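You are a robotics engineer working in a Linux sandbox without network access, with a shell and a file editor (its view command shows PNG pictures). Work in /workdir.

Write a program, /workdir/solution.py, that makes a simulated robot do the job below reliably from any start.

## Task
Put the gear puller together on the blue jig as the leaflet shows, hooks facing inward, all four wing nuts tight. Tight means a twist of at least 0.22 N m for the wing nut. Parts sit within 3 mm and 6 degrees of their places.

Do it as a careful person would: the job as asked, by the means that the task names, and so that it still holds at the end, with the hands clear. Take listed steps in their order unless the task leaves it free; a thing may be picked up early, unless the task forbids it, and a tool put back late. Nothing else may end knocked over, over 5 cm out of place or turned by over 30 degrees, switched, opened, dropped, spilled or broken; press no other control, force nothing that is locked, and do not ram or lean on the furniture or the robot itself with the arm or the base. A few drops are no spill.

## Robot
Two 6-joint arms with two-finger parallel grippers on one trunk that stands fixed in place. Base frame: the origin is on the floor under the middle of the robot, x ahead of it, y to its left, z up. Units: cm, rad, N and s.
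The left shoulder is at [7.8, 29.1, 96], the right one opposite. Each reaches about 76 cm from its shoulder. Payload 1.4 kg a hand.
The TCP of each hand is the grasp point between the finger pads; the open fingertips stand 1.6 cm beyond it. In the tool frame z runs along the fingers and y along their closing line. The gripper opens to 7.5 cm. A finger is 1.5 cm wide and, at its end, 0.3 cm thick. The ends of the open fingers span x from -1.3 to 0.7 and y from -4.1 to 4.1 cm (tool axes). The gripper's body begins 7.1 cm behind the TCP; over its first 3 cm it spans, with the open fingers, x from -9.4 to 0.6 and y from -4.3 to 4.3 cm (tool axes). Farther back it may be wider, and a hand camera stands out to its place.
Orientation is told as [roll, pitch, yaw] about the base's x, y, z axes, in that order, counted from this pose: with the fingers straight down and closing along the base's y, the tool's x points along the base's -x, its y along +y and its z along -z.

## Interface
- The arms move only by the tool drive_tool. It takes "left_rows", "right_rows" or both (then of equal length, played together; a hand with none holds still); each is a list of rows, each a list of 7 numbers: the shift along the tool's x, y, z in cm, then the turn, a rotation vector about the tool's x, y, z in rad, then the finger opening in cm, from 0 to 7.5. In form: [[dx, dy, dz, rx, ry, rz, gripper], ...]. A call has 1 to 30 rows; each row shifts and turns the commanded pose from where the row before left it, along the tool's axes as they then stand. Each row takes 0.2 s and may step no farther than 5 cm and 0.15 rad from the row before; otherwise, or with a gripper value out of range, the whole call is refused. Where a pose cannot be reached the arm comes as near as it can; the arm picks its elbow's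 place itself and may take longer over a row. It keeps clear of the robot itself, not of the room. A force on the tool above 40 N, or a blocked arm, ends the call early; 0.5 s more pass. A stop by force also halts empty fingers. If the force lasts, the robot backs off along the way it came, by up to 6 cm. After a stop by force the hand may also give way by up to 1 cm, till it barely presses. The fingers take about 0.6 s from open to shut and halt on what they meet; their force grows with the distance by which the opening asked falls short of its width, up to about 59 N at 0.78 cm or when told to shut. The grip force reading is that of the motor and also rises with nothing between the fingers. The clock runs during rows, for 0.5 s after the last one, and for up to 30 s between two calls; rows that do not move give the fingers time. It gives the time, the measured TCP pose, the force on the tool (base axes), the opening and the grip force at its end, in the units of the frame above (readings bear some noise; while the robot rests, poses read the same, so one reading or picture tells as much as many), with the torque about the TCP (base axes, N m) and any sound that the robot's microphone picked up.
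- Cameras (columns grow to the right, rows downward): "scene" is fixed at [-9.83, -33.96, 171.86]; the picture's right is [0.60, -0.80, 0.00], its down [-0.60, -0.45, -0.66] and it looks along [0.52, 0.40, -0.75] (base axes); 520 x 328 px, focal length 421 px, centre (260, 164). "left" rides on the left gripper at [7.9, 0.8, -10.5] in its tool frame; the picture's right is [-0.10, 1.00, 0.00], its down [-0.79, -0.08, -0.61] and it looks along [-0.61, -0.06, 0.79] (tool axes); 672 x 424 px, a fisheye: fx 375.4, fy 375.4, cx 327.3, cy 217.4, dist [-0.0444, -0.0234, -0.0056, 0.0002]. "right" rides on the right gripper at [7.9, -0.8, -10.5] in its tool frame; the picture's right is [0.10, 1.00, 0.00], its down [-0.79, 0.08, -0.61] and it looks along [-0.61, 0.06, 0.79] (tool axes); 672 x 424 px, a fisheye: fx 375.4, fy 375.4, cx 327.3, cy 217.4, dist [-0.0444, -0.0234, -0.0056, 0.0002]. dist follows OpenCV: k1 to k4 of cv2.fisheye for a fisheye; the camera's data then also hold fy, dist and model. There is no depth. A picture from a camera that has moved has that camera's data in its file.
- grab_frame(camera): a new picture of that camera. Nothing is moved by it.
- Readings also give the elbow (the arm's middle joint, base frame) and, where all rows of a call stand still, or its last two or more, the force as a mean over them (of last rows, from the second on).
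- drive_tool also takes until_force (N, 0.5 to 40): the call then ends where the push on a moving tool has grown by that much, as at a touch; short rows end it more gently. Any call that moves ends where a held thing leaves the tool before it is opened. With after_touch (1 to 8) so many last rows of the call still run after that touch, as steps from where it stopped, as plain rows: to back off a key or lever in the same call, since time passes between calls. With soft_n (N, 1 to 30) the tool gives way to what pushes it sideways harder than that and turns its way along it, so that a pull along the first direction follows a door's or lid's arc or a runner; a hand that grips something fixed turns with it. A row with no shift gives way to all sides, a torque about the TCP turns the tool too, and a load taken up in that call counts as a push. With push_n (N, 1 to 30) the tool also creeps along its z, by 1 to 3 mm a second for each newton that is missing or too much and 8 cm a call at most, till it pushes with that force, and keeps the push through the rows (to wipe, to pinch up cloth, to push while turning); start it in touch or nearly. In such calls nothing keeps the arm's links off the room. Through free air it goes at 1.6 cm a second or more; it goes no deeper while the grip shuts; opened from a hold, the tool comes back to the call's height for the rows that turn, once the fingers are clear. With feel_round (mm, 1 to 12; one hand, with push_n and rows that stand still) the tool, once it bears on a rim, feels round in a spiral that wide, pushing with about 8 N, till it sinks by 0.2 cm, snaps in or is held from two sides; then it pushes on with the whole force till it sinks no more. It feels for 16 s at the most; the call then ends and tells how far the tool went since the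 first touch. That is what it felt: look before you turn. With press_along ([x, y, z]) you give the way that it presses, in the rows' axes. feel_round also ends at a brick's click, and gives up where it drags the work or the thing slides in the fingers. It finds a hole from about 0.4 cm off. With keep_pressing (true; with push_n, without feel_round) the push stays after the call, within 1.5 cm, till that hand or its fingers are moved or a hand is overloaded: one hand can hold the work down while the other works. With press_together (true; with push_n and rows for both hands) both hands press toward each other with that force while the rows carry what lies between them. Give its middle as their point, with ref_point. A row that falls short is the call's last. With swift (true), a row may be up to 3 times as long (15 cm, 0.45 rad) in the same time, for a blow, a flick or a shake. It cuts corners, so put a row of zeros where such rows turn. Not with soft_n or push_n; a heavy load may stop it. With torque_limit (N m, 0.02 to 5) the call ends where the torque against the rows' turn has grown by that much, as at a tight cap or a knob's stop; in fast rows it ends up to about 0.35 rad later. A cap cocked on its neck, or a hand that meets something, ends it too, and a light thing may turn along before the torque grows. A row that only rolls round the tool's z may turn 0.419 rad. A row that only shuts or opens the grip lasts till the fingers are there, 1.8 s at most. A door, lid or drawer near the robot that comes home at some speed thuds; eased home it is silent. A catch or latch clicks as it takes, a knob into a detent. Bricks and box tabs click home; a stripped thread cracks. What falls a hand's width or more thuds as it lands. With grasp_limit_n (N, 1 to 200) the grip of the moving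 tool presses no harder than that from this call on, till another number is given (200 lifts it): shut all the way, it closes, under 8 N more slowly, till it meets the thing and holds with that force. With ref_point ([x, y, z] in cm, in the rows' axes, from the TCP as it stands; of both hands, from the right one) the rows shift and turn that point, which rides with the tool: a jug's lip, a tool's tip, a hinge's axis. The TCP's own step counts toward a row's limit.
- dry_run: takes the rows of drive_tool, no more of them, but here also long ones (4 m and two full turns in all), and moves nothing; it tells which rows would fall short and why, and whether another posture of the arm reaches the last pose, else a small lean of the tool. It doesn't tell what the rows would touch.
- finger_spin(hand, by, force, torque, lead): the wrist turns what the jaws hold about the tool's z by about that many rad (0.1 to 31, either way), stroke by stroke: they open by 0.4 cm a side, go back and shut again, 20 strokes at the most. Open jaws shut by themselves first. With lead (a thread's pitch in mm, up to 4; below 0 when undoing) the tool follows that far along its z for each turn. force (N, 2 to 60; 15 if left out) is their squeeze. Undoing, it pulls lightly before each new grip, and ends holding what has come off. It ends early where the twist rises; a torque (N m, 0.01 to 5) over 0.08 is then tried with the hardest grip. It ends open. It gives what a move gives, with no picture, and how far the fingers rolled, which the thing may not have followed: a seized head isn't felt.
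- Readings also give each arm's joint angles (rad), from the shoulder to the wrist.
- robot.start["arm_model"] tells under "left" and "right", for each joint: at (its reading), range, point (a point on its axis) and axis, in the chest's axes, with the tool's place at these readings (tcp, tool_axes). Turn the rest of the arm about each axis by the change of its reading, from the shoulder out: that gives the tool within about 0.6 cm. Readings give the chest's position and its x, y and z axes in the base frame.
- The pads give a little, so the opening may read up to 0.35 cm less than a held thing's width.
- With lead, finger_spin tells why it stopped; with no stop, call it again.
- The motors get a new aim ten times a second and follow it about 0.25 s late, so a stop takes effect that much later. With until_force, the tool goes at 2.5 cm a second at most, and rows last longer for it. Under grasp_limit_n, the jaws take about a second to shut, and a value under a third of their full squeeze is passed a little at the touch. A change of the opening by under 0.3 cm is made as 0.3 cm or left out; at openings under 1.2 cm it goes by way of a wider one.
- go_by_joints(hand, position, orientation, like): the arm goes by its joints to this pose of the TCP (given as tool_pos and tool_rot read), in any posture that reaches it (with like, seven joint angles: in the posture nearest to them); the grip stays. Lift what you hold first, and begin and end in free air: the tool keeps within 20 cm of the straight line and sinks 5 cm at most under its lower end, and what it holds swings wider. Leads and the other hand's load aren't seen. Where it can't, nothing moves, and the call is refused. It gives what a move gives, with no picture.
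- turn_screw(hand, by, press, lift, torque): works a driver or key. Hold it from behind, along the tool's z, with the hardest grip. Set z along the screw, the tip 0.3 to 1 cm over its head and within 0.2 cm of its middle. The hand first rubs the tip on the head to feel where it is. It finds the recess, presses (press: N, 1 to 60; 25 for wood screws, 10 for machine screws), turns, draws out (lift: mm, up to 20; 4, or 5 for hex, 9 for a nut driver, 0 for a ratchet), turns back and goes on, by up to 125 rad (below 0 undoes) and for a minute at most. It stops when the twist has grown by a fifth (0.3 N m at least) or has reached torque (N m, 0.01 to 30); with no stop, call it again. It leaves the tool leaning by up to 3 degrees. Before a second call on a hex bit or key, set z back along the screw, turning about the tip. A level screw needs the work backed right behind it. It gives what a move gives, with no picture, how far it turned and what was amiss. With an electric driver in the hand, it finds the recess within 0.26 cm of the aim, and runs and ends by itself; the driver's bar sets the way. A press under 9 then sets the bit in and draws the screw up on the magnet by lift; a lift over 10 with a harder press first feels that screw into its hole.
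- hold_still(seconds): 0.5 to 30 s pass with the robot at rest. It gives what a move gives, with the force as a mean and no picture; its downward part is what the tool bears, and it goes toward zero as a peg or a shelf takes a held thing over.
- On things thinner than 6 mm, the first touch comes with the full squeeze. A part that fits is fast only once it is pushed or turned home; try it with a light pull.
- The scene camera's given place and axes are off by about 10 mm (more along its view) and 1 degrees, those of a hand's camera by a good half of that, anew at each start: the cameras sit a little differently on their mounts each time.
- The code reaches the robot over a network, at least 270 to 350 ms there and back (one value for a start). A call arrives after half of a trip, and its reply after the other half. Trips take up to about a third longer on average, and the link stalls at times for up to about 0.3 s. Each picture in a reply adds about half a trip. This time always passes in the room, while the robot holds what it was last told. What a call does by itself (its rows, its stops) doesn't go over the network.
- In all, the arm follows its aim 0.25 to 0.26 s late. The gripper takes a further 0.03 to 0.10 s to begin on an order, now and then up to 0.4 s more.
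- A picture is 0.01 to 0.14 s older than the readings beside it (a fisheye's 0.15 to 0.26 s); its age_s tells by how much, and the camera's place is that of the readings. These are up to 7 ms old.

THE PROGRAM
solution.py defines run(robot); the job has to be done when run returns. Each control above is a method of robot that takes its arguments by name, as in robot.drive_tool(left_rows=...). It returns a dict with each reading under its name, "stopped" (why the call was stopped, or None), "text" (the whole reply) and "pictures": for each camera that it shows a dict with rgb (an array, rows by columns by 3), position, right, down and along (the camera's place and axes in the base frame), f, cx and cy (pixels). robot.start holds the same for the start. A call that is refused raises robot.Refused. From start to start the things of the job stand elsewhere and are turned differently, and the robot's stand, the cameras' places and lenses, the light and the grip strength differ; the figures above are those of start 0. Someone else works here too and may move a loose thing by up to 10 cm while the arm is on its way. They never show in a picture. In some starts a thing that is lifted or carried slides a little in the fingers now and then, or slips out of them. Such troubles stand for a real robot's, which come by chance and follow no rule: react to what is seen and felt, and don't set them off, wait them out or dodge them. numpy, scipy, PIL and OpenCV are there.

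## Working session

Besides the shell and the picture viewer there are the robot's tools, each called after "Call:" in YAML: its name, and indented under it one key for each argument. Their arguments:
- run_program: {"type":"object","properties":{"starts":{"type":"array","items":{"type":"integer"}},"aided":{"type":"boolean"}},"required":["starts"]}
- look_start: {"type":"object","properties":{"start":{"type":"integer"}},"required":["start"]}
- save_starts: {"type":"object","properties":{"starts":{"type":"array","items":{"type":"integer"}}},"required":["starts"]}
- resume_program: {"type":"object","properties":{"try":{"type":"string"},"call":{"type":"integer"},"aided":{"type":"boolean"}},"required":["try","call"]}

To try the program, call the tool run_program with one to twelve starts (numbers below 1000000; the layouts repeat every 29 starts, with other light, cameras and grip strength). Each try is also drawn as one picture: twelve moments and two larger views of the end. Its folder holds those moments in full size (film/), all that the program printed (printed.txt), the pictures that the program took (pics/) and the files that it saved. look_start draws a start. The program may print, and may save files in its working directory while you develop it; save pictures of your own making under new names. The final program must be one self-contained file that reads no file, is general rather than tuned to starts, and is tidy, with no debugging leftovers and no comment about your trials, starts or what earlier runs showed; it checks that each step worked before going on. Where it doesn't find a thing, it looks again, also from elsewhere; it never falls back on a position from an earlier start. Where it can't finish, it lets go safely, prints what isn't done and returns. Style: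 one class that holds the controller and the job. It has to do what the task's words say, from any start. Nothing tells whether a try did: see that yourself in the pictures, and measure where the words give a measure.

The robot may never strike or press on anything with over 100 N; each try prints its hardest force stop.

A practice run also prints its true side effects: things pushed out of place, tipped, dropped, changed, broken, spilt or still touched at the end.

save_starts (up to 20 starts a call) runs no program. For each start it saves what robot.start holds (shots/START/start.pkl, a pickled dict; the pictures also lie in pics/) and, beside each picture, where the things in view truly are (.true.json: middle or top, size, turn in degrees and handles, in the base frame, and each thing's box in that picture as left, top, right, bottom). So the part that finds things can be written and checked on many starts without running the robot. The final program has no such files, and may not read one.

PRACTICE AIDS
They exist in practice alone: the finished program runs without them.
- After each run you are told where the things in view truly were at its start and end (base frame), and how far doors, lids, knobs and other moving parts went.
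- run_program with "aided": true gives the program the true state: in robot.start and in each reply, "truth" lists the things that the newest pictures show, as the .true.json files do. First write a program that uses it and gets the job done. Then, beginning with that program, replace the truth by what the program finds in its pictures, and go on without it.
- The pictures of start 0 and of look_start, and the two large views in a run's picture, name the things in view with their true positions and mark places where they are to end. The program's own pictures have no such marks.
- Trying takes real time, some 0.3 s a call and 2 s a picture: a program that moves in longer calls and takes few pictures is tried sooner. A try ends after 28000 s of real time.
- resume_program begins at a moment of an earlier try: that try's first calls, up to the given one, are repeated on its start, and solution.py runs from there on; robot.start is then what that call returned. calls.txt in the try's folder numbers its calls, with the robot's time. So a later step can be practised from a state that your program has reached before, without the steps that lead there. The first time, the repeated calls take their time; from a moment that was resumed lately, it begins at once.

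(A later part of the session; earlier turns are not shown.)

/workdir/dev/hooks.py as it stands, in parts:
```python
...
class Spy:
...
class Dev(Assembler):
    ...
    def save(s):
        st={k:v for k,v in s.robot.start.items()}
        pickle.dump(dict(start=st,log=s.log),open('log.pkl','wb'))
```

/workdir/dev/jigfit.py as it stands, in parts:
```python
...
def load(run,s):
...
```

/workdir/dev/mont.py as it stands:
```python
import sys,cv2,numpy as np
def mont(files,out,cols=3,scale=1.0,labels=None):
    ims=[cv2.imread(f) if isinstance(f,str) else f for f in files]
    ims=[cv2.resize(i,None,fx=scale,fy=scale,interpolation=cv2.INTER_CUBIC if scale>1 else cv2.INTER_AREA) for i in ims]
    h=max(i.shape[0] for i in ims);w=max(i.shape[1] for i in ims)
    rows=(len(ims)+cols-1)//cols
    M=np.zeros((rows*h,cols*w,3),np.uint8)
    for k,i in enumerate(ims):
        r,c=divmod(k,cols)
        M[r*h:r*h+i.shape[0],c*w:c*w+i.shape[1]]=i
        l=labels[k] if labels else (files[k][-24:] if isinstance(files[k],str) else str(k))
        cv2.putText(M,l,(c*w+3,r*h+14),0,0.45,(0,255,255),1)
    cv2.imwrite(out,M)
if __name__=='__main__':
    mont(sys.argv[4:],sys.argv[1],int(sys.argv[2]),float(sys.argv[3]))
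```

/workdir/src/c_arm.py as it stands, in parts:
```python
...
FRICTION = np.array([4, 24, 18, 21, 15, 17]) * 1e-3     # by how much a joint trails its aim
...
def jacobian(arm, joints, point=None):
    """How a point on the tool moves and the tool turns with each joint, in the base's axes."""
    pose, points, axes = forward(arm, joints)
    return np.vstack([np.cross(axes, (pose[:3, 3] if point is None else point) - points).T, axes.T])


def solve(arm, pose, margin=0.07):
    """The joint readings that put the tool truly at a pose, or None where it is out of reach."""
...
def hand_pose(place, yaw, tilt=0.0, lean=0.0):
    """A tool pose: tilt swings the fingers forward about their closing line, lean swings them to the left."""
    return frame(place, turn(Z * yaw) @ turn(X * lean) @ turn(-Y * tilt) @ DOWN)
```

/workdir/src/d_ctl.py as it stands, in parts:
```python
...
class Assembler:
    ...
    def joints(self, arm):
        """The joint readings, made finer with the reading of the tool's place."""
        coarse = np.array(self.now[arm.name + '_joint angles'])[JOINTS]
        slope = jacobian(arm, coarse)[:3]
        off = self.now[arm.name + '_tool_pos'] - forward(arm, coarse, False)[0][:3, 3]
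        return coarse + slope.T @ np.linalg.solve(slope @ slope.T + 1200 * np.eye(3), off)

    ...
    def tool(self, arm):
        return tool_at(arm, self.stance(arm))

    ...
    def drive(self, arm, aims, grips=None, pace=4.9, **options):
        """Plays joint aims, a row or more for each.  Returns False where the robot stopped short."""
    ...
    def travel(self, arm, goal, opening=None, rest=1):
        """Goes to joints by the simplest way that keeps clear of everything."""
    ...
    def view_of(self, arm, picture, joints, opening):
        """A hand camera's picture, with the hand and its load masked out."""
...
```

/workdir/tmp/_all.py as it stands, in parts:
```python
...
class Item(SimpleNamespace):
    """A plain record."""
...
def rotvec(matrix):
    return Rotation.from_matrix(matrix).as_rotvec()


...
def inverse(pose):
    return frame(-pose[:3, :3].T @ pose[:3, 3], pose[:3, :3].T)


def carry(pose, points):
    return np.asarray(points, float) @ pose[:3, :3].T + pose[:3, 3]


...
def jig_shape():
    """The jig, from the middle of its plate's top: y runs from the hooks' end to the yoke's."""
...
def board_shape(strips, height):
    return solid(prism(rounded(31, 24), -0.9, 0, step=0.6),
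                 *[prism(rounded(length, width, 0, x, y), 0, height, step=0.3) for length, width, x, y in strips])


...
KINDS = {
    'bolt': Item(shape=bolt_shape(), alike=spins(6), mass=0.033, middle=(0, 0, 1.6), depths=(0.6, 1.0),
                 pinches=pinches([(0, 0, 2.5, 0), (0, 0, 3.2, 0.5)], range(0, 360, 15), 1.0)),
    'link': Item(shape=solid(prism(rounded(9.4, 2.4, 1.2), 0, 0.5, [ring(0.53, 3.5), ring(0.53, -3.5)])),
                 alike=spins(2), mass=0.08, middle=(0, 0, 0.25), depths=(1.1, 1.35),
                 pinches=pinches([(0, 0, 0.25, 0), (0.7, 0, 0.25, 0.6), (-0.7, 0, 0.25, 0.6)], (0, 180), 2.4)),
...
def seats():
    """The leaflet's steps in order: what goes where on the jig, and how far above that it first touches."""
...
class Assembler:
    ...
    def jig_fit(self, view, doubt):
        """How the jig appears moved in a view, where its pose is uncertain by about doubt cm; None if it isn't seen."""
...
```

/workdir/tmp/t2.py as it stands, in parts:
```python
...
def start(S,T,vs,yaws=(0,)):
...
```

```bash
cd /workdir; cat src/e_cal.py src/f_plan.py src/g_job.py; cat dev/hooks.py dev/aid.py dev/e3.py dev/build.sh dev/show.py dev/fake.py
```

```text
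    # ------------------------------------------------------------ calibrating

    def calibrate(self, move_jig):
        """Fits the joints' zeros, the cameras' mounts and the arms' feet to all sightings of the jig."""
        scale = np.r_[DOUBT, DOUBT, np.array([5, 5, 0.5]) * (1 if move_jig else 1e-6)]
        for _ in range(3):
            normal, pull = np.eye(39), -np.r_[self.arms[0].error, self.arms[1].error, 0, 0, 0] / scale
            for sighting in self.sightings:
                arm = sighting.arm
                first = 18 * (arm is self.arms[1])
                mount = arm.mount @ nudge(arm.error[6:12])
                slope = np.zeros((6, 39))
                if sighting.joints is None:
                    miss = gap(np.eye(4), sighting.camera @ inverse(mount))
                else:
                    tool = tool_at(arm, sighting.joints)
                    miss = gap(tool, self.jig.pose @ sighting.camera @ inverse(mount))
                    slope[:, first:first + 6] = np.kron(np.eye(2), tool[:3, :3].T) @ jacobian(arm, sighting.joints)
                    slope[:, first + 12:first + 18] = adjoint(inverse(tool) @ frame(arm.foot))
                    slope[:, 36:] = -adjoint(inverse(tool) @ self.jig.pose)[:, [0, 1, 5]]
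                slope[:, first + 6:first + 12] = adjoint(mount)
                slope *= scale
                weight = np.linalg.inv(sighting.doubt)
                weight /= 1 + miss @ weight @ miss / 40
                normal += slope.T @ weight @ slope
                pull += slope.T @ weight @ miss
            step = np.linalg.solve(normal, pull) * scale
            self.arms[0].error += step[:18]
            self.arms[1].error += step[18:36]
            self.jig.pose = self.jig.pose @ level(step[36], step[37], 0, step[38])

    def jig_fit(self, view, doubt):
        """How the jig appears moved in a view, where its pose is uncertain by about doubt cm; None if it isn't seen."""
        things = [(self.jig.shape, self.jig.pose)]
        others = [(part.shape, self.pose_in(view, part)) for part in self.parts if part.pose is not None]
        if len(outline(view, things, others).points) < 150:
            return None
        rough, fits = doubt > 0.35, []
        for shift in [shift for _, shift in slide(view, things, min(24 * doubt, 60), others, 3)] if rough else [np.eye(4)]:
            fit = settle(view, [(self.jig.shape, shift @ self.jig.pose)], shift @ view.tool, np.repeat([1, 0.05], 3) * min(doubt, 1),
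                         others, (10, 8, 6, 4, 3, 2.5, 2.5) if rough else (6, 4, 3, 2.5, 2.5))
            fit.motion = fit.motion @ shift
            fits.append(fit)
        best = max(fits, key=lambda fit: fit.match, default=None)
        return best if best and best.match > 0.55 else None

    def sight_jig(self, view, doubt, move_jig=False):
        """Uses a view of the jig to calibrate."""
        fit = self.jig_fit(view, doubt)
        if fit:
            self.sightings.append(Item(arm=view.arm, joints=view.joints, camera=inverse(fit.motion @ self.jig.pose) @ view.pose,
                                       doubt=fit.doubt + np.diag(np.repeat([0.06, 0.002], 3) ** 2)))
            self.calibrate(move_jig)
        return fit

    def pose_in(self, view, part):
        return view.tool @ part.grip if part is view.arm.held else part.pose

    def viewpoints(self, arm, target, distances, yaws, tilts):
        """Joints from which the camera looks at a point, in clear air."""
        cloud, radial = self.surroundings(), np.arctan2(*(target - arm.foot)[1::-1])
        for distance, yaw, tilt in product(distances, yaws, tilts):
            pose = hand_pose((0, 0, 0), radial + yaw, tilt)
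            pose[:3, 3] = target - pose[:3, :3] @ (LENS + distance * np.array([-0.33, 0, 0.944]))
            joints = solve(arm, pose, 0.12)
            if joints is not None and pose[2, 3] > 84 and min(self.clearance(pose, cloud, 0, 7.5)) > 2.5:
                yield joints

    def learn_arm(self, arm, count=8):
        """Looks at the jig from stances as unlike each other as can be."""
        options = [joints for spot in ((0, 0, 0), (-6, 5, 0), (5, 3, 0), (-5, -6, 0), (4, -6, 0))
                   for joints in self.viewpoints(arm, carry(self.jig.pose, spot), (22, 30), np.linspace(-1.5, 1.5, 7), (-0.3, 0, 0.3, 0.6))]
        for joints in list(options[::3]):
            options += [joints + (0, 0, 0, 0, lean, 0) - (lean * 0.45 * arm.signs[0] * arm.signs[4], 0.04, 0, 0, 0, 0) for lean in (-0.3, 0.3)]
        cloud = self.surroundings()
        options = np.array([joints for joints in options if min(self.clearance(tool_at(arm, joints), cloud, 0, 7.5)) > 2.5])
        chosen = [options[np.abs(options - options.mean(0)).sum(1).argmin()]]
        while len(chosen) < count:
            apart = np.linalg.norm((options[:, None] - chosen) * (1.5, 1, 1, 1, 2, 0.7), axis=2).min(1)
            chosen.append(options[apart.argmax()])
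        seen = 0
        while chosen:
            here = self.joints(arm) if seen else chosen[0]
            self.travel(arm, chosen.pop(np.abs(np.array(chosen) - here).max(1).argmin()), 7.5)
            seen += bool(self.sight_jig(self.look(arm), (3, 2, 1.5, 1)[min(seen, 3)], True))
        if seen < count / 2:
            raise Failed('the jig is not where it seemed to be')

    # ------------------------------------------------------------ choosing a grip

    def grips(self, part, leans):
        """The ways to hold a part, cheapest first: the tool's pose in the part's axes."""
        kind, found = KINDS[part.kind], []
        for pinch, tilt, lean, (rank, depth) in product(kind.pinches, np.radians(range(-180, 180, 5)), leans, enumerate(kind.depths)):
            axes = turn(X * lean) @ turn(-Y * tilt) @ DOWN
            if (part.pose[:3, :3] @ pinch.pose[:3, :3] @ axes)[2, 2] < -0.5:
                pad = ((FRONT + np.interp(depth, FINGER[:, 0], FINGER[:, 1])) / 2, 0, depth)
                found.append(Item(tool=pinch.pose @ frame(axes=axes) @ frame(-np.array(pad)), pinch=pinch, width=pinch.width,
                                  cost=pinch.cost + 0.6 * rank + 12 * abs(lean)))
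        return found

    def strain(self, arm, pose, lift):
        """What a stance costs that has to be reached from straight above, or None where it can't be."""
        joints = solve(arm, pose, 0.1)
        if joints is None or solve(arm, frame(Z * lift) @ pose, 0.06) is None:
            return None
        tilt = np.arcsin(np.clip(-pose[2, 0], -1, 1))
        return 4 * (tilt - 0.1) ** 2 + 0.1 * joints[5] ** 2 + 3 * max(0.6 - abs(joints[2] - STRAIGHT), 0)

    def room(self, pose, cloud, width, opening, low=0.0):
        """What the want of room for the hand costs, or None where it doesn't fit."""
        surfaces, things = self.clearance(pose, cloud, width, opening)
        balls = hand_balls(opening)[8:]
        if surfaces < low or things < 0.02:
            return None
        return 6 * max(0.45 - things, 0)

    def plan(self, part, goals, lift, leans=(0.0,), arms=None):
        """The best arm and grip to take a part from where it lies to one of the goals."""
        cloud, found = self.surroundings([part]), []
        for grip, arm in product(self.grips(part, leans), arms or self.arms):
            start = self.strain(arm, part.pose @ grip.tool, 1.5)
            for goal in goals if start is not None else ():
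                pose = goal @ grip.tool
                end = self.strain(arm, pose, lift + 0.8) if pose[2, 2] < -0.5 else None
                if end is not None:
                    found.append(Item(arm=arm, grip=grip, goal=goal, cost=grip.cost + 0.5 * start + end))
        best, taking = None, {}
        for plan in sorted(found, key=lambda plan: plan.cost):
            grip = plan.grip
            if best and plan.cost >= best.cost:
                break
            if grip not in taking:
                own = hand_gap(carry(inverse(grip.tool), part.shape.cloud), grip.width + 0.3, grip.width + 0.3).min()
                taking[grip] = self.room(part.pose @ grip.tool, cloud, grip.width, grip.width + 1.0) if own > -0.02 else None
            if taking[grip] is None:
                continue
            for plan.release in np.arange(0, max(lift - 0.6, 0.01), 0.2):
                giving = self.room(frame(Z * plan.release) @ plan.goal @ grip.tool, cloud, grip.width, grip.width + 0.8)
                if giving == 0:
                    break
            if giving is not None:
                plan.cost += taking[grip] + giving + 0.3 * plan.release
                best = plan if best is None or plan.cost < best.cost else best
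        return best

    # ------------------------------------------------------------ taking

    def neighbours(self, view, part, pose):
        """The things that may hide a part."""
        things = [(other.shape, self.pose_in(view, other)) for other in self.fixtures + self.parts if other is not part]
        return [(shape, at) for shape, at in things if np.linalg.norm(at[:2, 3] - pose[:2, 3]) < shape.radius + part.shape.radius + 5]

    def refit(self, view, part, spread, reach=0, turns=(0,)):
        """Fits a lying part to a view, starting from where it is thought to be."""
        others, fits = self.neighbours(view, part, part.pose), []
        pivot = frame(carry(part.pose, KINDS[part.kind].middle))
        for angle in turns:
            pose = pivot @ level(0, 0, 0, angle) @ inverse(pivot) @ part.pose
            for shift in [shift for _, shift in slide(view, [(part.shape, pose)], reach, others, 2)] if reach else [np.eye(4)]:
                shift = frame(ground(view, pixels_of(view, pivot[:3, 3] + shift[:3, 3]), pivot[2, 3]) - pivot[:3, 3])
                fit = settle(view, [(part.shape, shift @ pose)], shift @ pivot, np.array(spread), others)
                fit.pose = fit.motion @ shift @ pose
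                fits.append(fit)
        return max(fits, key=lambda fit: fit.match, default=Item(match=0.0))

    def held_fit(self, view, part, spread=(0.15, 0.05, 0.15, 0.03, 0.08, 0.05)):
        """Fits the part in the fingers to a view."""
        whole = Item(**{**vars(view), 'usable': view.whole})
        fit = settle(whole, [(part.shape, view.tool @ part.grip)], view.tool @ frame(Z), np.array(spread), view.fingers)
        fit.grip = inverse(view.tool) @ fit.motion @ view.tool @ part.grip
        return fit

    def take(self, part, plan):
        arm, grip = plan.arm, plan.grip
        opening = grip.width + 1.6
        pose = part.pose @ grip.tool
        self.travel(arm, solve(arm, frame(Z) @ pose @ frame(-4.5 * Z), 0.02), opening)
        view = self.look(arm)
        wobble = 0.2 if part.kind == 'yoke' else 0.01
        fit = self.refit(view, part, (0.3, 0.3, 0.15, wobble, wobble, 0.1), 24, (0, -0.15, 0.15))
        print('refit', part.kind, round(fit.match, 2), gap(part.pose, fit.pose))
        part.pose = fit.pose
        pose = part.pose @ grip.tool
        self.line(arm, pose @ frame(-1.2 * Z))
        self.line(arm, pose)
        print('reach', self.reach(arm, pose, within=(0.12, 0.12, 0.12, 0.03, 0.03, 0.03)), gap(pose, self.tool(arm)))
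        self.set_grip(arm, 0)
        off = gap(pose, self.tool(arm))
        print('shut', self.opening(arm), self.now[arm.name + '_finger_force'], off)
        part.grip = inverse(grip.tool @ nudge(off * (1, 0, 1, 0, 1, 0)))
        arm.held = part
        here = self.tool(arm)
        self.line(arm, frame(1.5 * Z) @ here, pace=0.7, rest=0)
        self.line(arm, frame(2.5 * Z) @ here @ frame(-2 * Z))
        fit = self.held_fit(self.look(arm), part)
        print('held', round(fit.match, 2), gap(part.grip, fit.grip), self.opening(arm))
        part.grip = fit.grip


import pickle, time
np.set_printoptions(precision=2, suppress=True, linewidth=200)
class Spy:
    def __init__(s, robot):
        s.r=robot; s.start=robot.start; s.Refused=robot.Refused; s.log=[]; s.n=0; s.job=None; s.last=robot.start
    def __getattr__(s, name):
        f=getattr(s.r,name)
        def call(**k):
            r=f(**k); s.n+=1; s.last=r
            if r.get('stopped') or any('out of reach' in key for key in r): print('!!',s.n,name,r.get('stopped'),[r[t] for t in r if 'out of reach' in t])
            snd=[l for l in r['text'].split('\n') if 'sound' in l or 'hear' in l or 'micro' in l]
            if snd: print('!! sound',s.n,snd)
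            return r
        return call
class Dev(Assembler):
    def __init__(s, robot):
        spy=Spy(robot); super().__init__(spy); s.log=[]; s.t0=time.time()
    def look(s, arm, *a, **k):
        v=super().look(arm,*a,**k); r=s.robot.last; pic=dict(r['pictures'][arm.name])
        pic['rgb']=cv2.imencode('.png',pic['rgb'])[1]
        v.n=s.robot.n
        s.log.append(dict(kind='pic',n=s.robot.n,h=arm.name,pic=pic,truth=r.get('truth'),t=s.now['time_s'],q=v.joints,aim=arm.aim.copy(),op=v.opening,pose=v.pose.copy(),error=arm.error.copy()))
        return v
    def drive(s, arm, aims, *a, **k):
        q0=s.joints(arm); ok=super().drive(arm,aims,*a,**k)
        s.log.append(dict(kind='move',n=s.robot.n,h=arm.name,q0=q0,aim=arm.aim.copy(),q=s.joints(arm),t=s.now['time_s'],F=s.now[arm.name+'_ft_force'],M=s.now[arm.name+'_moment'],op=s.opening(arm),ff=s.now[arm.name+'_finger_force']))
        return ok
    def save(s):
        st={k:v for k,v in s.robot.start.items()}
        pickle.dump(dict(start=st,log=s.log),open('log.pkl','wb'))

def truth_pose(t):
    c=np.array(t['centre']); yw=np.radians(t['yaw']); n=t['name']
    if n=='link bolt': return 'bolt',(level(*c,yw)@frame(axes=turn(X*np.radians(t['tilt']))))@frame(-2*Z)
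    if n=='wing nut': return 'nut',(level(*c,yw)@frame(axes=turn(X*np.radians(t['tilt']))))@frame(-1.1*Z)
    if n=='puller link': return 'link',level(*c,yw)@frame(-.23*Z)
    if n=='brass washer': return 'washer',level(*c,yw)@frame(-.12*Z)
    if n=='puller jaw': return 'jaw',level(*c,yw)@frame(axes=turn(X*np.pi*(t['tilt']>90)))@frame((.635,4.845,0))
    if n=='puller yoke': return 'yoke',level(*c,yw)@frame(axes=turn(X*0.07))@frame((0,2.95,0))
    return None,None
def add_truth(j,T):
    for t in T or ():
        k,p=truth_pose(t)
        if k and not any(q.kind==k and np.linalg.norm(q.pose[:3,3]-p[:3,3])<1.5 for q in j.parts) and sum(q.kind==k for q in j.parts)<dict(jaw=2,yoke=1).get(k,4):
            j.parts.append(Item(kind=k,shape=KINDS[k].shape,pose=p,grip=None,placed=False))
def setup(j,T):
    add_truth(j,T)
    links=[t for t in T if t['name']=='puller link']; link=max(links,key=lambda t:t['centre'][1]); c=link['centre']
    j.jig.pose=level(c[0]-6.3,c[1]+23.3,75)
    b=level(c[0],c[1],BOARD,np.radians(link['yaw']))@frame((-9.4,-8.7,0))
    j.fixtures.append(Item(kind='rack',shape=board_shape([(.88,22,x,0) for x in (7.2,11.6,-6.2)],.78),pose=b))
    j.boxes+=[(b@frame(-Z),np.array([15.5,12,1])),(j.jig.pose@frame(-Z),np.array([10.6,14.5,1])),(j.jig.pose@frame((19,-4,-1),turn(Y*.3))@frame((2,0,14)),np.array([2,24,14]))]
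    for p in j.parts:
        if p.kind=='jaw' and p.pose[2,2]<0:
            b=frame(p.pose[:3,3]*(1,1,0)+Z*BOARD,p.pose[:3,:3]@FLIP[:3,:3])@frame((10.7,-5,0)); j.boxes.append((b@frame(-Z),np.array([15.5,12,1])))
            j.fixtures.append(Item(kind='board',shape=board_shape([(1.7,1.7,4,4.5),(1.7,1.7,12.8,4.4),(1.7,1.7,8.4,-5.5)],1.3),pose=b))
def dump(j,name):
    d=dict(arms=[{k:v for k,v in vars(a).items() if k!='held'} for a in j.arms],held=[j.parts.index(a.held) if a.held else None for a in j.arms],
      fixtures=[f.pose for f in j.fixtures],boxes=j.boxes,parts=[{k:v for k,v in vars(p).items() if k!='shape'} for p in j.parts],n=j.robot.n)
    pickle.dump(d,open(f'state_{name}.pkl','wb')); print('STATE',name,j.robot.n)
import os,re,traceback
def rel(j,arm,part,goal):
    g=gap(goal,j.tool(arm)@part.grip); return np.r_[g[:3]*10,np.degrees(g[3:])]
def sight(j,arm,part,seat,tag):
    v=j.look(arm); j.log[-1]['tag']=tag; f=j.held_fit(v,part,(0.08,0.04,0.08,0.02,0.04,0.04)); d=gap(part.grip,f.grip); part.grip=f.grip
    g=j.jig_fit(v,0.2); goal=(g.motion if g else np.eye(4))@seat
    print(tag,'held %.2f jig %.2f'%(f.match,g.match if g else 0),'dgrip',d[:3]*10,np.degrees(d[3:]),'fix',(goal[:3,3]-seat[:3,3])*10,'rel',rel(j,arm,part,goal)); j.log[-1].update(grip=part.grip,kind2=part.kind)
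    return goal
def body(j):
    robot=j.robot; a=j.arms[1]
    for y in (-5,-52):
      for z in (76,84):
        for tl,yw in ((0,0),(-0.4,0),(0,1.2 if y>-30 else -1.2)):
            p0=forward(a,a.aim,False)[0]; rows=[]
            for x in [34]+list(range(32,14,-1)):
                p=hand_pose([x,y,z],yw,tl); rows.append([*gap(p0,p).tolist(),7.5]); p0=p
            t=robot.dry_run(right_rows=rows)['text']
            m=re.search(r'row (\d+): ([^;]*)',t)
            print(y,z,tl,yw,(34-int(m.group(1)),m.group(2)[:60]) if m else t[:80])
    print(robot.dry_run(right_rows=[[0,0,0,0,0,0,7.5]])['text'])
def run(robot):
    j=Dev(robot); L,R=j.arms
    print(os.path.exists('/workdir/NOTES.md'),os.getcwd())
    try:
        setup(j,robot.start['truth'])
        for a in j.arms: j.anchor(a)
        for a,b in ((L,R),(R,L)):
            j.park(b); j.learn_arm(a); add_truth(j,j.robot.last['truth']); print(a.error,j.jig.pose[:2,3],heading(j.jig.pose),a.sag,a.friction)
        j.park(R); dump(j,'cal'); body(j); last=None
        for k,seat in enumerate(j.seats[:4]):
            S=j.jig.pose@seat.pose
            plans=[(j.plan(p,[S@m for m in KINDS['bolt'].alike],seat.drop),p) for p in j.parts if p.kind=='bolt' and not p.placed]
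            plans=[x for x in plans if x[0]]
            if not plans: print('no plan'); continue
            plan,part=min(plans,key=lambda x:x[0].cost); arm=plan.arm
            if last is not None and last is not arm: j.park(last)
            last=arm
            print('=== bolt',k,arm.name,plan.cost,'tilt',np.degrees(np.arcsin(-(plan.goal@plan.grip.tool)[2,0])),j.robot.n)
            j.take(part,plan)
            up=lambda h,goal: frame(Z*(seat.drop+h))@goal@inverse(part.grip)
            j.travel(arm,solve(arm,up(3,plan.goal)))
            j.line(arm,up(0.9,plan.goal))
            goal=sight(j,arm,part,plan.goal,'hover')
            j.line(arm,up(0.35,goal))
            for it in range(5):
                e=j.reach(arm,up(0.35,goal),part.grip[:3,3],(0.03,0.03,0.15,0.03,0.03,0.012),1); print('  reach',round(e,1),rel(j,arm,part,goal))
                if e<1: break
            goal=sight(j,arm,part,plan.goal,'aimed'); dump(j,f'b{k}')
            if k%2==0:
                q=j.stance(arm); dz=jacobian(arm,q)[2,1]
                for d in (0.5,0.5,0.5):
                    q=q+np.array([0,-d/dz,0,0,0,0]); aim=j.slack(arm,q); aim[1]+=arm.friction[1]; j.drive(arm,[aim]*2); print('  down',rel(j,arm,part,goal),j.now[arm.name+'_ft_force'])
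                goal=sight(j,arm,part,plan.goal,'down')
            if rel(j,arm,part,goal)[2]>3:
                t0=j.now['time_s']
                j.now=j.robot.drive_tool(**{arm.name+'_rows':[[0,0,0,0,0,0,0]]*3},push_n=8,feel_round=3,press_along=(j.tool(arm)[:3,:3].T@-Z).tolist())
                print('feel',j.now['time_s']-t0,j.now['text'][:600]); arm.aim=j.slack(arm,j.joints(arm))
                goal=sight(j,arm,part,plan.goal,'felt')
            part.pose=j.tool(arm)@part.grip; arm.held=None; part.placed=True
            j.set_grip(arm,2.4); j.line(arm,frame(Z*4)@j.tool(arm),learn=False); j.anchor(arm); j.look(arm); j.log[-1]['tag']='after'
    except Exception: traceback.print_exc(file=__import__('sys').stdout)
    finally: j.save()
#!/bin/bash
# usage: build.sh [experiment.py]
cd /workdir
if [ -n "$1" ]; then cat src/[a-y]_*.py dev/hooks.py dev/aid.py $1 > solution.py; else cat src/*.py > solution.py; fi
python3 -m py_compile solution.py && wc -l solution.py
exec(open('/workdir/dev/lib.py').read())
d=loadrun(sys.argv[1]); L=d['pics']
idx=eval(sys.argv[2]); 
mont([cv2.rotate(rgb(L[i])[:,:,::-1],cv2.ROTATE_180) for i in idx],'/workdir/tmp/a.png',int(sys.argv[3]),float(sys.argv[4]),[f"{i} #{L[i]['n']} {L[i].get('tag','')}" for i in idx])
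print(len(L))
"""kinematic stand-in to catch python errors: python3 dev/fake.py START"""
import sys,pickle,json,os,numpy as np
sys.path.insert(0,'/workdir'); import solution as S
s=int(sys.argv[1]); st=pickle.load(open(f'/workdir/shots/{s}/start.pkl','rb'))
st['truth']=[t for c in ('scene','left','right') for t in json.load(open(f'/workdir/shots/{s}/pics/000_{c}.true.json'))['things']]
j=S.Dev(S.Item(start=st,Refused=Exception)); S.setup(j,st['truth'])
import time
for seat in j.seats:
    t=time.time(); G=j.jig.pose@seat.pose
    ps=[(j.plan(p,[G@m for m in S.KINDS[seat.kind].alike],seat.drop),p) for p in j.parts if p.kind==seat.kind and not p.placed]
    print(seat.kind,[pl and (pl.arm.name[0],round(pl.cost,1),int(np.degrees(np.arcsin(-(pl.goal@pl.grip.tool)[2,0]))),round(pl.release,1)) for pl,p in ps],round(time.time()-t,1))
    ok=[x for x in ps if x[0]]
    if ps:
        p=min(ok,key=lambda x:x[0].cost)[1] if ok else ps[0][1]; p.placed=True; p.pose=G
```

```bash
cd /workdir; ls; ls runs shots | head -80; cat runs/010_start22/printed.txt | head -120
```

```text
__pycache__
dev
pics
runs
shots
solution.py
src
start0
tmp
runs:
003_start0
004_start0
005_start0
006_start0
006_start1
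007_start0
007_start12
007_start22
007_start5
008_start12
008_start19
008_start4
009_start13
009_start5
010_start12
010_start22

shots:
0
1
10
11
12
13
14
15
16
17
18
19
2
20
21
22
23
24
25
26
27
28
29
3
30
31
32
33
34
35
36
37
38
39
4
5
6
7
8
9
True /workdir/runs/010_start22
[-0.    0.01 -0.01 -0.06 -0.   -0.02 -0.17 -0.73  0.45 -0.   -0.   -0.    0.    0.    0.04  0.   -0.01  0.  ] [43.8  -5.37] -0.0007743825441217543 [-0. -0.  0. -0.  0.  0.] [0.   0.03 0.02 0.02 0.02 0.02]
[-0.04  0.01  0.    0.03 -0.02  0.04  0.24 -0.09 -0.85 -0.01 -0.   -0.    0.03 -0.35 -0.06 -0.   -0.01 -0.  ] [42.38 -6.4 ] -0.0405667351413476 [-0. -0. -0.  0.  0. -0.] [0.   0.03 0.02 0.02 0.02 0.02]
STATE cal 37
-5 76 0 0 (16, "the arm would meet the robot's body")
-5 76 -0.4 0 (15, "the arm would meet the robot's body")
-5 76 0 1.2 (22, "the arm would meet the robot's body")
-5 84 0 0 (16, "the arm would meet the robot's body")
-5 84 -0.4 0 (17, "the arm would meet the robot's body")
-5 84 0 1.2 (20, "the arm would meet the robot's body")
-52 76 0 0 every row is in reach
-52 76 -0.4 0 every row is in reach
-52 76 0 -1.2 every row is in reach
-52 84 0 0 every row is in reach
-52 84 -0.4 0 every row is in reach
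-52 84 0 -1.2 every row is in reach
every row is in reach
=== bolt 0 right 0.03935074049126919 tilt 10.0 50
refit bolt 0.27 [-1.35 -0.31  0.02  0.   -0.   -0.15]
reach 0.8398582921369524 [ 0.06 -0.01  0.09 -0.    0.   -0.  ]
shut 0.84 52.3 [ 0.    0.01  0.08 -0.    0.   -0.  ]
held 0.51 [ 0.07 -0.18  0.08 -0.05 -0.01  0.02] 0.84
hover held 0.44 jig 0.89 dgrip [ 0.08 -0.51  0.11] [-0.84 -0.08 -0.01] fix [1.45 0.67 1.81] rel [ 1.5   0.46 16.06 -0.72  0.14  0.39]
  reach 5.3 [ 0.8  -1.99 12.99 -0.94  0.35  0.04]
  reach 7.6 [ 1.69 -1.77 12.23 -0.92  0.35  0.62]
  reach 8.4 [-1.22  3.01 13.13  0.06  1.07 -0.07]
  reach 7.2 [-2.23  0.32 12.76 -0.49  1.03 -1.06]
  reach 2.8 [ 0.75 -0.44 12.58 -0.63  0.37  0.23]
aimed held 0.51 jig 0.89 dgrip [ 0.06  0.49 -0.17] [0.67 0.09 0.37] fix [-0.24  1.17  0.5 ] rel [-0.41 -1.19 13.7  -0.13  0.47  0.58]
STATE b0 68
  down [-0.74 -0.39 12.73  0.06  0.5   0.67] [1.1, 1.3, 1.7]
  down [-1.9   1.68  6.56  0.72  0.48  0.55] [-1.4, -1.9, 0.9]
  down [-1.83  1.83  6.23  0.75  0.49  0.56] [-3.6, -3.5, 3.3]
down held 0.47 jig 0.87 dgrip [-0.09 -0.83  0.18] [-1.35  0.11  0.18] fix [-0.12  0.24 -0.07] rel [-1.02  0.68  6.96 -0.67  0.68  0.78]
feel 18.499999999999986 time_s: 138.7
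left_tool_pos: [24.57, 53.58, 99.46]
left_tool_rot: [-0.01, -0.155, 0.917]
left_ft_force: [0.1, 1.3, 0.9]
left_mean force: [0.58, 0.79, 0.3]
left_moment: [-0.01, 0.09, -0.07]
left_opening: 7.5
left_finger_force: 0.0
left_joint angles: [-0.909, 0.133, 0.0, 1.611, 1.244, 1.562, 0.005]
left_elbow: [9.38, 34.31, 122.19]
right_tool_pos: [45.78, 1.13, 79.07]
right_tool_rot: [-0.014, -0.199, 0.806]
right_ft_force: [3.1, 4.8, 11.4]
right_mean force: [-0.09, 1.6, 9.05]
right_moment: [0.01, 0.03, -0.16]
right_opening: 0.84
right_finger_force: 52.1
right_joint angles: [0.672, 1.08, 0.0, 0.9
felt held 0.53 jig 0.87 dgrip [ 0.19 -0.59  0.18] [-1.07 -0.23  0.18] fix [-0.24 -0.81 -1.29] rel [-0.19 -1.3   4.9  -4.81 -1.34  0.74]
=== bolt 1 right 0.039851262814935895 tilt 9.999999999999998 78
refit bolt 0.64 [ 0.49  1.5  -0.01 -0.    0.   -0.03]
reach 0.9037384371151091 [ 0.03 -0.05  0.1  -0.    0.   -0.  ]
shut 0.84 52.1 [ 0.14  0.03  0.08 -0.01  0.01 -0.  ]
held 0.59 [-0.01 -0.07  0.03 -0.02  0.02  0.  ] 0.84
hover held 0.61 jig 0.86 dgrip [-0.14  0.    0.09] [-0.28  0.07 -0.98] fix [0.17 0.36 0.04] rel [ 1.25  1.35 14.78 -0.11 -0.12 -1.01]
  reach 1.0 [-0.28  0.09 10.18 -0.22  0.02 -0.15]
aimed held 0.64 jig 0.85 dgrip [-0.03  0.03  0.02] [-0.05  0.19 -0.19] fix [0.63 1.05 0.87] rel [ 0.09  0.82  9.37 -0.24  0.05 -0.48]
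STATE b1 96
feel 20.5 time_s: 193.9
left_tool_pos: [24.62, 53.56, 99.51]
left_tool_rot: [-0.012, -0.159, 0.918]
left_ft_force: [0.1, 0.5, 1.1]
left_mean force: [0.3, 0.42, 0.11]
left_moment: [0.02, 0.08, -0.01]
left_opening: 7.5
left_finger_force: 0.0
left_joint angles: [-0.909, 0.129, 0.0, 1.611, 1.243, 1.559, 0.009]
left_elbow: [9.31, 34.31, 122.2]
right_tool_pos: [49.34, -4.14, 78.68]
right_tool_rot: [-0.012, -0.19, 0.318]
right_ft_force: [-4.3, -4.5, 8.6]
right_mean force: [-1.6, -1.31, 8.51]
right_moment: [0.02, -0.11, 0.12]
right_opening: 0.84
right_finger_force: 52.0
right_joint angles: [0.536, 1.101, 0.0, 0
felt held 0.49 jig 0.61 dgrip [ 0.41 -0.03 -0.06] [ 0.16 -0.5   0.14] fix [-1.69  3.06 -0.88] rel [-0.62 -1.08  0.27 -1.07  0.37 -0.29]
=== bolt 2 right 0.033427512819496186 tilt 5.0 102
refit bolt 0.7 [-0.87  0.07 -0.03 -0.   -0.   -0.1 ]
reach 0.7879245383219787 [ 0.07 -0.05  0.09 -0.    0.    0.  ]
shut 0.84 52.1 [ 0.11 -0.05  0.09 -0.    0.    0.  ]
held 0.67 [ 0.08  0.04  0.06  0.   -0.01  0.02] 0.84
hover held 0.67 jig 0.88 dgrip [-0.06  0.08 -0.02] [-0.05  0.23  0.34] fix [-0.9  -0.14  0.23] rel [ 0.5  -2.03 15.96 -0.1  -0.08  0.11]
  reach 5.0 [-1.42 -0.57  8.18  0.3   0.01 -0.19]
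  reach 2.5 [-0.69  0.48  8.14  0.67 -0.18 -0.19]
  reach 3.7 [ 0.7  -0.86  8.07  0.64 -0.53 -0.03]
  reach 3.3 [ 0.63  0.81  8.19  0.71 -0.45 -0.81]
  reach 3.0 [ 0.99  0.1   8.15  0.51 -0.47  0.27]
aimed held 0.68 jig 0.87 dgrip [ 0.22 -0.11  0.  ] [-0.11 -0.25  0.1 ] fix [0.1  0.25 0.22] rel [ 0.37  0.61  8.15  0.51 -0.55  0.26]
STATE b2 122
  down [-1.05  0.37  5.57  0.74 -0.26  0.13] [-0.9, -1.4, 1.6]
  down [-1.29  0.24  4.97  0.75 -0.19  0.11] [-3.9, -3.2, 3.7]
  down [-0.35 -0.24  0.    0.5  -0.13  0.18] [-2.3, -2.1, 5.0]
down held 0.50 jig 0.86 dgrip [-0.37 -0.1  -0.15] [-0.11  0.87 -0.2 ] fix [-0.18 -0.39 -0.5 ] rel [-0.02 -0.23  0.57  0.29  0.64  0.06]
=== bolt 3 right 0.5748803008485401 tilt 20.0 130
refit bolt 0.25 [-0.37  0.8   0.   -0.    0.    0.01]
reach 1.3725322748459945 [-0.08 -0.05 -0.14  0.   -0.    0.  ]
shut 0.0 35.7 [-0.1   0.08 -0.15  0.   -0.    0.  ]
held 0.17 [-0.08 -0.05  0.05 -0.01  0.02  0.  ] 0.0
hover held 0.19 jig 0.91 dgrip [-0.08  0.06  0.02] [0.12 0.14 0.19] fix [-0.89  0.42 -0.31] rel [ 0.05  2.81 14.33  0.29  0.25 -0.12]
  reach 2.7 [ 0.08 -0.79 10.33 -0.38 -0.05 -0.66]
  reach 1.2 [-0.35 -0.32 10.35 -0.23  0.1  -0.08]
  reach 2.6 [-0.78  0.36 10.38 -0.26  0.09 -0.21]
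  reach 1.6 [-0.49  0.16 10.32 -0.38 -0.06 -0.83]
  reach 2.9 [ 0.27 -0.85 10.4  -0.38 -0.01  0.  ]
aimed held 0.18 jig 0.90 dgrip [-0.01 -0.12  0.05] [-0.15  0.01 -0.06] fix [-0.55  1.03 -0.09] rel [ 0.56 -0.36 10.23 -0.45 -0.1  -0.09]
STATE b3 153
feel 20.400000000000034 time_s: 295.8
left_tool_pos: [24.71, 53.56, 99.57]
left_tool_rot: [-0.018, -0.164, 0.919]
left_ft_force: [0.4, 1.2, 0.2]
left_mean force: [0.09, 0.24, 0.15]
left_moment: [0.02, 0.01, -0.02]
left_opening: 7.5
left_finger_force: 0.0
left_joint angles: [-0.909, 0.127, 0.0, 1.611, 1.239, 1.555, 0.01]
```

```bash
cd /workdir; cat dev/lib.py; python3 - <<'E'
import pickle,numpy as np
np.set_printoptions(precision=1,suppress=True,linewidth=220,formatter={'float':lambda x:'%6.1f'%x})
d=pickle.load(open('runs/010_start22/log.pkl','rb'))
prev=None
for e in d['log']:
    if e['kind']=='move' and e['h']=='right' and (50<e['n']<72 or 102<e['n']<126):
        print(e['n'],'%5.1f'%e['t'],'aim-q0',np.clip((e['aim']-e['q0'])*1e3,-999,999),'dq',np.clip((e['q']-e['q0'])*1e3,-999,999),'aim-q',(e['aim']-e['q'])*1e3)
E
```

```text
import sys,glob,pickle,time
for f in sorted(glob.glob('/workdir/src/[a-y]_*.py')): _src=globals().get('_src','')+open(f).read()
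open('/workdir/tmp/_all.py','w').write(_src); exec(compile(_src,'/workdir/tmp/_all.py','exec')); del _src
sys.path.insert(0,'/workdir/dev')
from mont import mont
np.set_printoptions(precision=3,suppress=True,linewidth=200)
def draw(view,things,others=(),s=2,img=None,col=(0,255,0)):
    im=cv2.resize(np.clip(view.raw[:,:,::-1] if hasattr(view,'raw') else view.rgb[:,:,::-1],0,255).astype(np.uint8),None,fx=s,fy=s,interpolation=cv2.INTER_CUBIC) if img is None else img
    if len(things):
      o=outline(view,things,others)
      for u in pixels_of(view,o.points): 
        x,y=np.round((u+0.5)*s-0.5).astype(int); im[y,x]=col
        if s>=3: im[y:y+2,x:x+2]=col
    return im
def crop(view,im,p,w,h,s):
    u=pixels_of(view,p); x=int(np.clip(u[0]-w/2,0,672-w));y=int(np.clip(u[1]-h/2,0,424-h))
    return cv2.rotate(im[y*s:(y+h)*s,x*s:(x+w)*s],cv2.ROTATE_180)
def loadrun(run):
    d=pickle.load(open(glob.glob(f'/workdir/runs/{run}/log.pkl')[0],'rb'))
    d['pics']=[e for e in d['log'] if e['kind']=='pic']
    return d
def rgb(e): return cv2.imdecode(e['pic']['rgb'],1)
def viewof(e,pose=None):
    p=dict(e['pic']);p['rgb']=rgb(e); v=make_view(p,e['pose'] if pose is None else pose); v.raw=p['rgb']; v.opening=e['op']; v.joints=e['q']; return v
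51  91.6 aim-q0 [ 199.0  188.0  515.0 -737.9  108.9  308.8] dq [ 188.0  171.0  504.6 -720.5   85.0  291.0] aim-q [  10.9   17.0   10.4  -17.4   23.9   17.8]
53  93.9 aim-q0 [ -48.1  121.8   64.4 -174.5   40.4  119.2] dq [ -41.7  108.0   49.2 -151.8   18.8  100.0] aim-q [  -6.5   13.8   15.1  -22.7   21.6   19.2]
54  95.2 aim-q0 [ -11.1   49.3   19.8  -67.3  -27.9  -13.9] dq [  -7.0   34.8    7.2  -48.8   -8.0   -2.0] aim-q [  -4.1   14.5   12.6  -18.5  -19.9  -11.9]
55  96.8 aim-q0 [   0.2   -7.1   -4.4    0.3    1.1    1.1] dq [   1.3   -1.8   -0.4   -0.4    1.4   -0.1] aim-q [  -1.1   -5.2   -4.0    0.7   -0.3    1.1]
56  98.4 aim-q0 [   1.9  -74.5  -37.5   78.4    1.2    1.8] dq [   2.2  -43.4  -16.4   51.2    1.9    2.0] aim-q [  -0.3  -31.1  -21.1   27.3   -0.7   -0.2]
57  99.9 aim-q0 [  11.4 -116.8  -45.9  142.6  -10.2   20.2] dq [   3.4  -90.4  -23.9  114.4   -2.2    1.1] aim-q [   8.1  -26.4  -22.0   28.2   -8.0   19.1]
59 105.5 aim-q0 [ 999.0  834.0 -999.0  684.5 -113.2 -530.9] dq [ 999.0  814.4 -999.0  665.2  -95.7 -511.1] aim-q [  -0.9   19.6  -10.7   19.4  -17.5  -19.8]
60 107.2 aim-q0 [ -17.8   31.6   90.6 -101.3   30.8  -21.2] dq [  -8.4   12.6   68.6  -76.7   10.8   -6.9] aim-q [  -9.4   19.0   22.0  -24.7   20.0  -14.3]
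62 109.2 aim-q0 [ -12.1   51.5  -54.3   41.7  -27.8   20.9] dq [  -1.6    8.6   -3.3    4.0   -6.8    4.9] aim-q [ -10.5   43.0  -51.0   37.7  -21.0   15.9]
63 110.4 aim-q0 [   0.0    0.9   -5.3  -25.8   33.2    0.3] dq [   1.7    3.7  -11.0   -6.5   11.8    0.1] aim-q [  -1.7   -2.8    5.7  -19.3   21.5    0.2]
64 111.7 aim-q0 [  -0.8   39.4   -5.3    6.4   -1.4  -24.1] dq [   1.5    1.7    2.1   -0.6   -2.8   -8.0] aim-q [  -2.2   37.7   -7.4    7.0    1.4  -16.1]
65 113.0 aim-q0 [  -0.2    0.9   -5.3   36.9   32.3   26.6] dq [   0.7   -1.4   -1.5   21.3   12.8   10.1] aim-q [  -0.9    2.4   -3.8   15.6   19.6   16.5]
66 114.3 aim-q0 [  -1.7    1.8   -5.3  -35.5   -2.1   29.4] dq [  -1.9   -0.4    1.8  -13.1   -0.0   14.0] aim-q [   0.2    2.1   -7.1  -22.5   -2.0   15.4]
67 115.6 aim-q0 [  -2.9    1.8   -5.3    1.2  -37.7  -36.8] dq [  -0.6    0.1    0.0   -3.0  -14.8  -19.1] aim-q [  -2.3    1.7   -5.3    4.2  -22.9  -17.7]
69 117.6 aim-q0 [  -0.2   38.4   -5.3   -0.1    1.1   -0.6] dq [   1.0    1.9    1.9   -0.0    1.7   -1.9] aim-q [  -1.1   36.5   -7.2   -0.1   -0.5    1.3]
70 119.0 aim-q0 [  -1.1   46.9   -7.2    0.0   -0.5    1.3] dq [  -1.1   11.8    1.8   -2.1   -1.6   -0.1] aim-q [  -0.0   35.1   -9.0    2.1    1.1    1.4]
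71 120.2 aim-q0 [  -0.0   45.5   -9.0    2.2    1.1    1.4] dq [   0.1    0.6    0.2   -0.1   -0.0    0.0] aim-q [  -0.1   44.9   -9.2    2.3    1.1    1.4]
103 205.9 aim-q0 [ -19.6 -999.0  999.0 -444.1 -121.7 -947.1] dq [ -12.4 -999.0  999.0 -426.0 -100.2 -926.9] aim-q [  -7.2  -18.3    9.0  -18.1  -21.5  -20.2]
105 208.4 aim-q0 [ -34.1  176.7  100.1 -248.0   16.4   87.8] dq [ -22.1  160.0   90.6 -226.4    4.1   69.9] aim-q [ -12.0   16.7    9.5  -21.7   12.3   17.8]
106 209.7 aim-q0 [ -11.4   60.4   20.3  -85.7   22.4   23.3] dq [  -2.0   43.8    9.3  -62.7    1.0    7.0] aim-q [  -9.3   16.6   11.0  -23.0   21.4   16.2]
107 211.1 aim-q0 [ -11.3  -38.2   -9.4    1.3   -3.3   -0.5] dq [  -6.9  -19.1   -0.4   -0.3   -3.1   -2.0] aim-q [  -4.4  -19.1   -9.0    1.6   -0.2    1.5]
108 212.5 aim-q0 [  12.0   35.1   -9.4    0.2   -1.3   -0.5] dq [   6.8   17.0    0.0   -2.0    0.2   -0.0] aim-q [   5.2   18.1   -9.4    2.2   -1.4   -0.5]
109 213.9 aim-q0 [  -1.3   -2.1   -9.4    0.3   -1.3   -0.5] dq [  -1.7   -0.2   -0.6    1.6    1.7    0.0] aim-q [   0.4   -1.9   -8.8   -1.3   -3.1   -0.5]
110 215.4 aim-q0 [  -3.0  -86.9  -48.4  103.3   -0.4   -2.6] dq [  -3.3  -65.8  -27.4   77.3    0.2   -0.0] aim-q [   0.3  -21.1  -21.0   25.9   -0.6   -2.6]
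111 216.9 aim-q0 [ -11.9 -130.3  -60.5  182.9   -0.8  -22.8] dq [  -6.8 -109.7  -43.2  162.4   -0.2   -8.9] aim-q [  -5.1  -20.6  -17.2   20.6   -0.6  -13.9]
113 220.3 aim-q0 [ 320.9  862.8 -999.0  473.6   57.3  385.5] dq [ 313.9  839.0 -999.0  449.5   35.1  366.9] aim-q [   7.1   23.9  -23.2   24.1   22.2   18.5]
114 221.8 aim-q0 [   9.1   53.7   46.6  -85.0   23.8   17.0] dq [   0.2   27.8   36.7  -66.2    2.9    5.0] aim-q [   8.9   26.0   10.0  -18.8   20.8   12.0]
116 223.8 aim-q0 [   8.8   31.2   24.6  -38.7  -16.4   22.9] dq [   1.5    7.0   12.3  -17.6   -4.8    3.0] aim-q [   7.3   24.2   12.3  -21.1  -11.6   20.0]
117 225.1 aim-q0 [  -2.8    0.4   -5.4    2.6  -25.5    2.1] dq [  -3.9   -1.7    9.1   -5.1   -5.1    2.0] aim-q [   1.0    2.2  -14.5    7.6  -20.4    0.1]
118 226.4 aim-q0 [  -1.3    1.3   -5.4  -26.5  -25.1    2.1] dq [  -1.5   -0.0   -0.1   -3.1   -7.2    0.0] aim-q [   0.2    1.3   -5.3  -23.4  -17.9    2.1]
119 227.8 aim-q0 [  -0.3    1.3   -5.4  -24.6    3.0  -20.7] dq [  -1.3   -0.1    0.0   -5.9    1.1   -5.0] aim-q [   1.0    1.4   -5.4  -18.6    1.9  -15.7]
120 229.1 aim-q0 [  -1.3    1.3   -5.4   28.6    0.6   30.2] dq [  -0.1   -0.1   -0.3    3.7    0.0   16.0] aim-q [  -1.1    1.4   -5.1   24.9    0.5   14.2]
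121 230.4 aim-q0 [   1.2    1.3   -5.4    1.1    0.9  -34.6] dq [   1.8    0.5   -1.0   -1.3    1.7  -17.9] aim-q [  -0.6    0.8   -4.5    2.4   -0.8  -16.7]
123 232.3 aim-q0 [   0.6   35.9   -5.4    2.0    1.2   -0.1] dq [  -0.5    6.4    1.1   -0.6   -1.8   -0.1] aim-q [   1.1   29.5   -6.5    2.6    3.0    0.0]
124 233.7 aim-q0 [   1.1   41.4   -6.5    2.7    3.0    0.0] dq [  -0.2    1.6   -0.3   -0.0    0.1   -0.0] aim-q [   1.3   39.9   -6.2    2.7    2.9    0.0]
125 234.9 aim-q0 [   1.3   51.8   -6.2    2.8    2.9    0.0] dq [   0.7   12.1   -1.7   -9.7    3.7    0.1] aim-q [   0.5   39.7   -4.5   12.6   -0.8   -0.1]
```

```bash
cd /workdir; cat >> dev/aid.py <<'E'
def load(robot,path,cls=None):
    """a job as it stood at a dump, for resume_program"""
    d=pickle.load(open(path,'rb')); j=(cls or Dev).__new__(cls or Dev)
    j.robot=Spy(robot); j.robot.n=d['n']; j.now=robot.start; j.log=[]; j.t0=time.time()
    j.arms=[Item(**a,held=None) for a in d['arms']]
    j.jig=Item(kind='jig',shape=jig_shape(),pose=d['fixtures'][0]); j.seats=seats(); j.sightings=[]; j.boxes=d['boxes']
    shapes=[board_shape([(.88,22,x,0) for x in (7.2,11.6,-6.2)],.78),board_shape([(1.7,1.7,4,4.5),(1.7,1.7,12.8,4.4),(1.7,1.7,8.4,-5.5)],1.3)]
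    j.fixtures=[j.jig]+[Item(kind='board',shape=s,pose=p) for s,p in zip(shapes,d['fixtures'][1:])]
    j.parts=[Item(**p,shape=KINDS[p['kind']].shape) for p in d['parts']]
    for a,h in zip(j.arms,d['held']): a.held=None if h is None else j.parts[h]
    return j
E
cat > dev/e4.py <<'E'
import traceback,sys
def run(robot):
    j=load(robot,'/workdir/runs/010_start22/state_cal.pkl'); L,R=j.arms; a=R
    np.set_printoptions(formatter={'float':lambda x:'%6.1f'%x})
    rng=np.random.default_rng(1)
    try:
        print(list(robot.start.keys())[:40])
        P=hand_pose(carry(j.jig.pose,(2,3,9)),0.7,0.1); q0=solve(a,P); j.travel(a,q0); a.sag=np.zeros(6)
        def see(tag):
            v=j.view_of(a,j.robot.grab_frame(camera=a.name)['pictures'][a.name],j.joints(a),7.5); f=j.jig_fit(v,0.3)
            T=inverse(f.motion)@v.tool; d=np.r_[T[:3,3]-v.tool[:3,3],rotvec(T[:3,:3]@v.tool[:3,:3].T)]
            j.log.append(dict(kind='see',tag=tag,q=j.joints(a),aim=a.aim.copy(),d=d,doubt=f.doubt,match=f.match,J=jacobian(a,j.joints(a)),tool=v.tool))
            print('  see',tag,'%.2f'%f.match,d[:3]*10,d[3:]*1e3)
        for name,amps,rep in (('fast',np.linspace(2.2,0.6,10),1),('slow',np.linspace(1.6,0.6,8),2),('fast2',np.linspace(1.6,0.8,16),1)):
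            print(name)
            for k in range(8):
                q=q0+rng.normal(0,0.012,6)
                aims=[q+FRICTION*m*(-1)**i for i,m in enumerate(amps) for _ in range(rep)]+[q]
                t=j.now['time_s']; j.drive(a,aims); e=j.joints(a)-q
                print('%.1f'%(j.now['time_s']-t),e*1e3,(jacobian(a,q)@e)[:3]*10,j.now[a.name+'_ft_force'])
                if k%4==0: see(name)
        print('directional')
        for k in range(16):
            s=rng.choice([-1,1],6); q=q0+rng.normal(0,0.005,6)
            j.drive(a,[q-s*(FRICTION+0.03)]*2+[q+s*FRICTION]*2); e=j.joints(a)-q
            j.now=j.robot.hold_still(seconds=1); e2=j.joints(a)-q
            print(s,e*1e3*s,(e2-e)*1e3*s); see('dir')
            if k%2:
                j.drive(a,[j.joints(a)]*2); print('   centred',(j.joints(a)-q-e2)*1e3*s); see('centred')
        for jt in (1,2,3):
            print('ramp',jt); q=j.joints(a); out=[]
            for d in list(range(0,72,4))+list(range(72,-72,-4)):
                aim=q.copy(); aim[jt]+=d*1e-3; j.drive(a,[aim]); out.append((d,(j.joints(a)-q)[jt]*1e3))
            print(' '.join('%d:%.0f'%o for o in out))
    except Exception: traceback.print_exc(file=sys.stdout)
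    finally: j.save()
E
dev/build.sh dev/e4.py
```

```text
1070 solution.py
```

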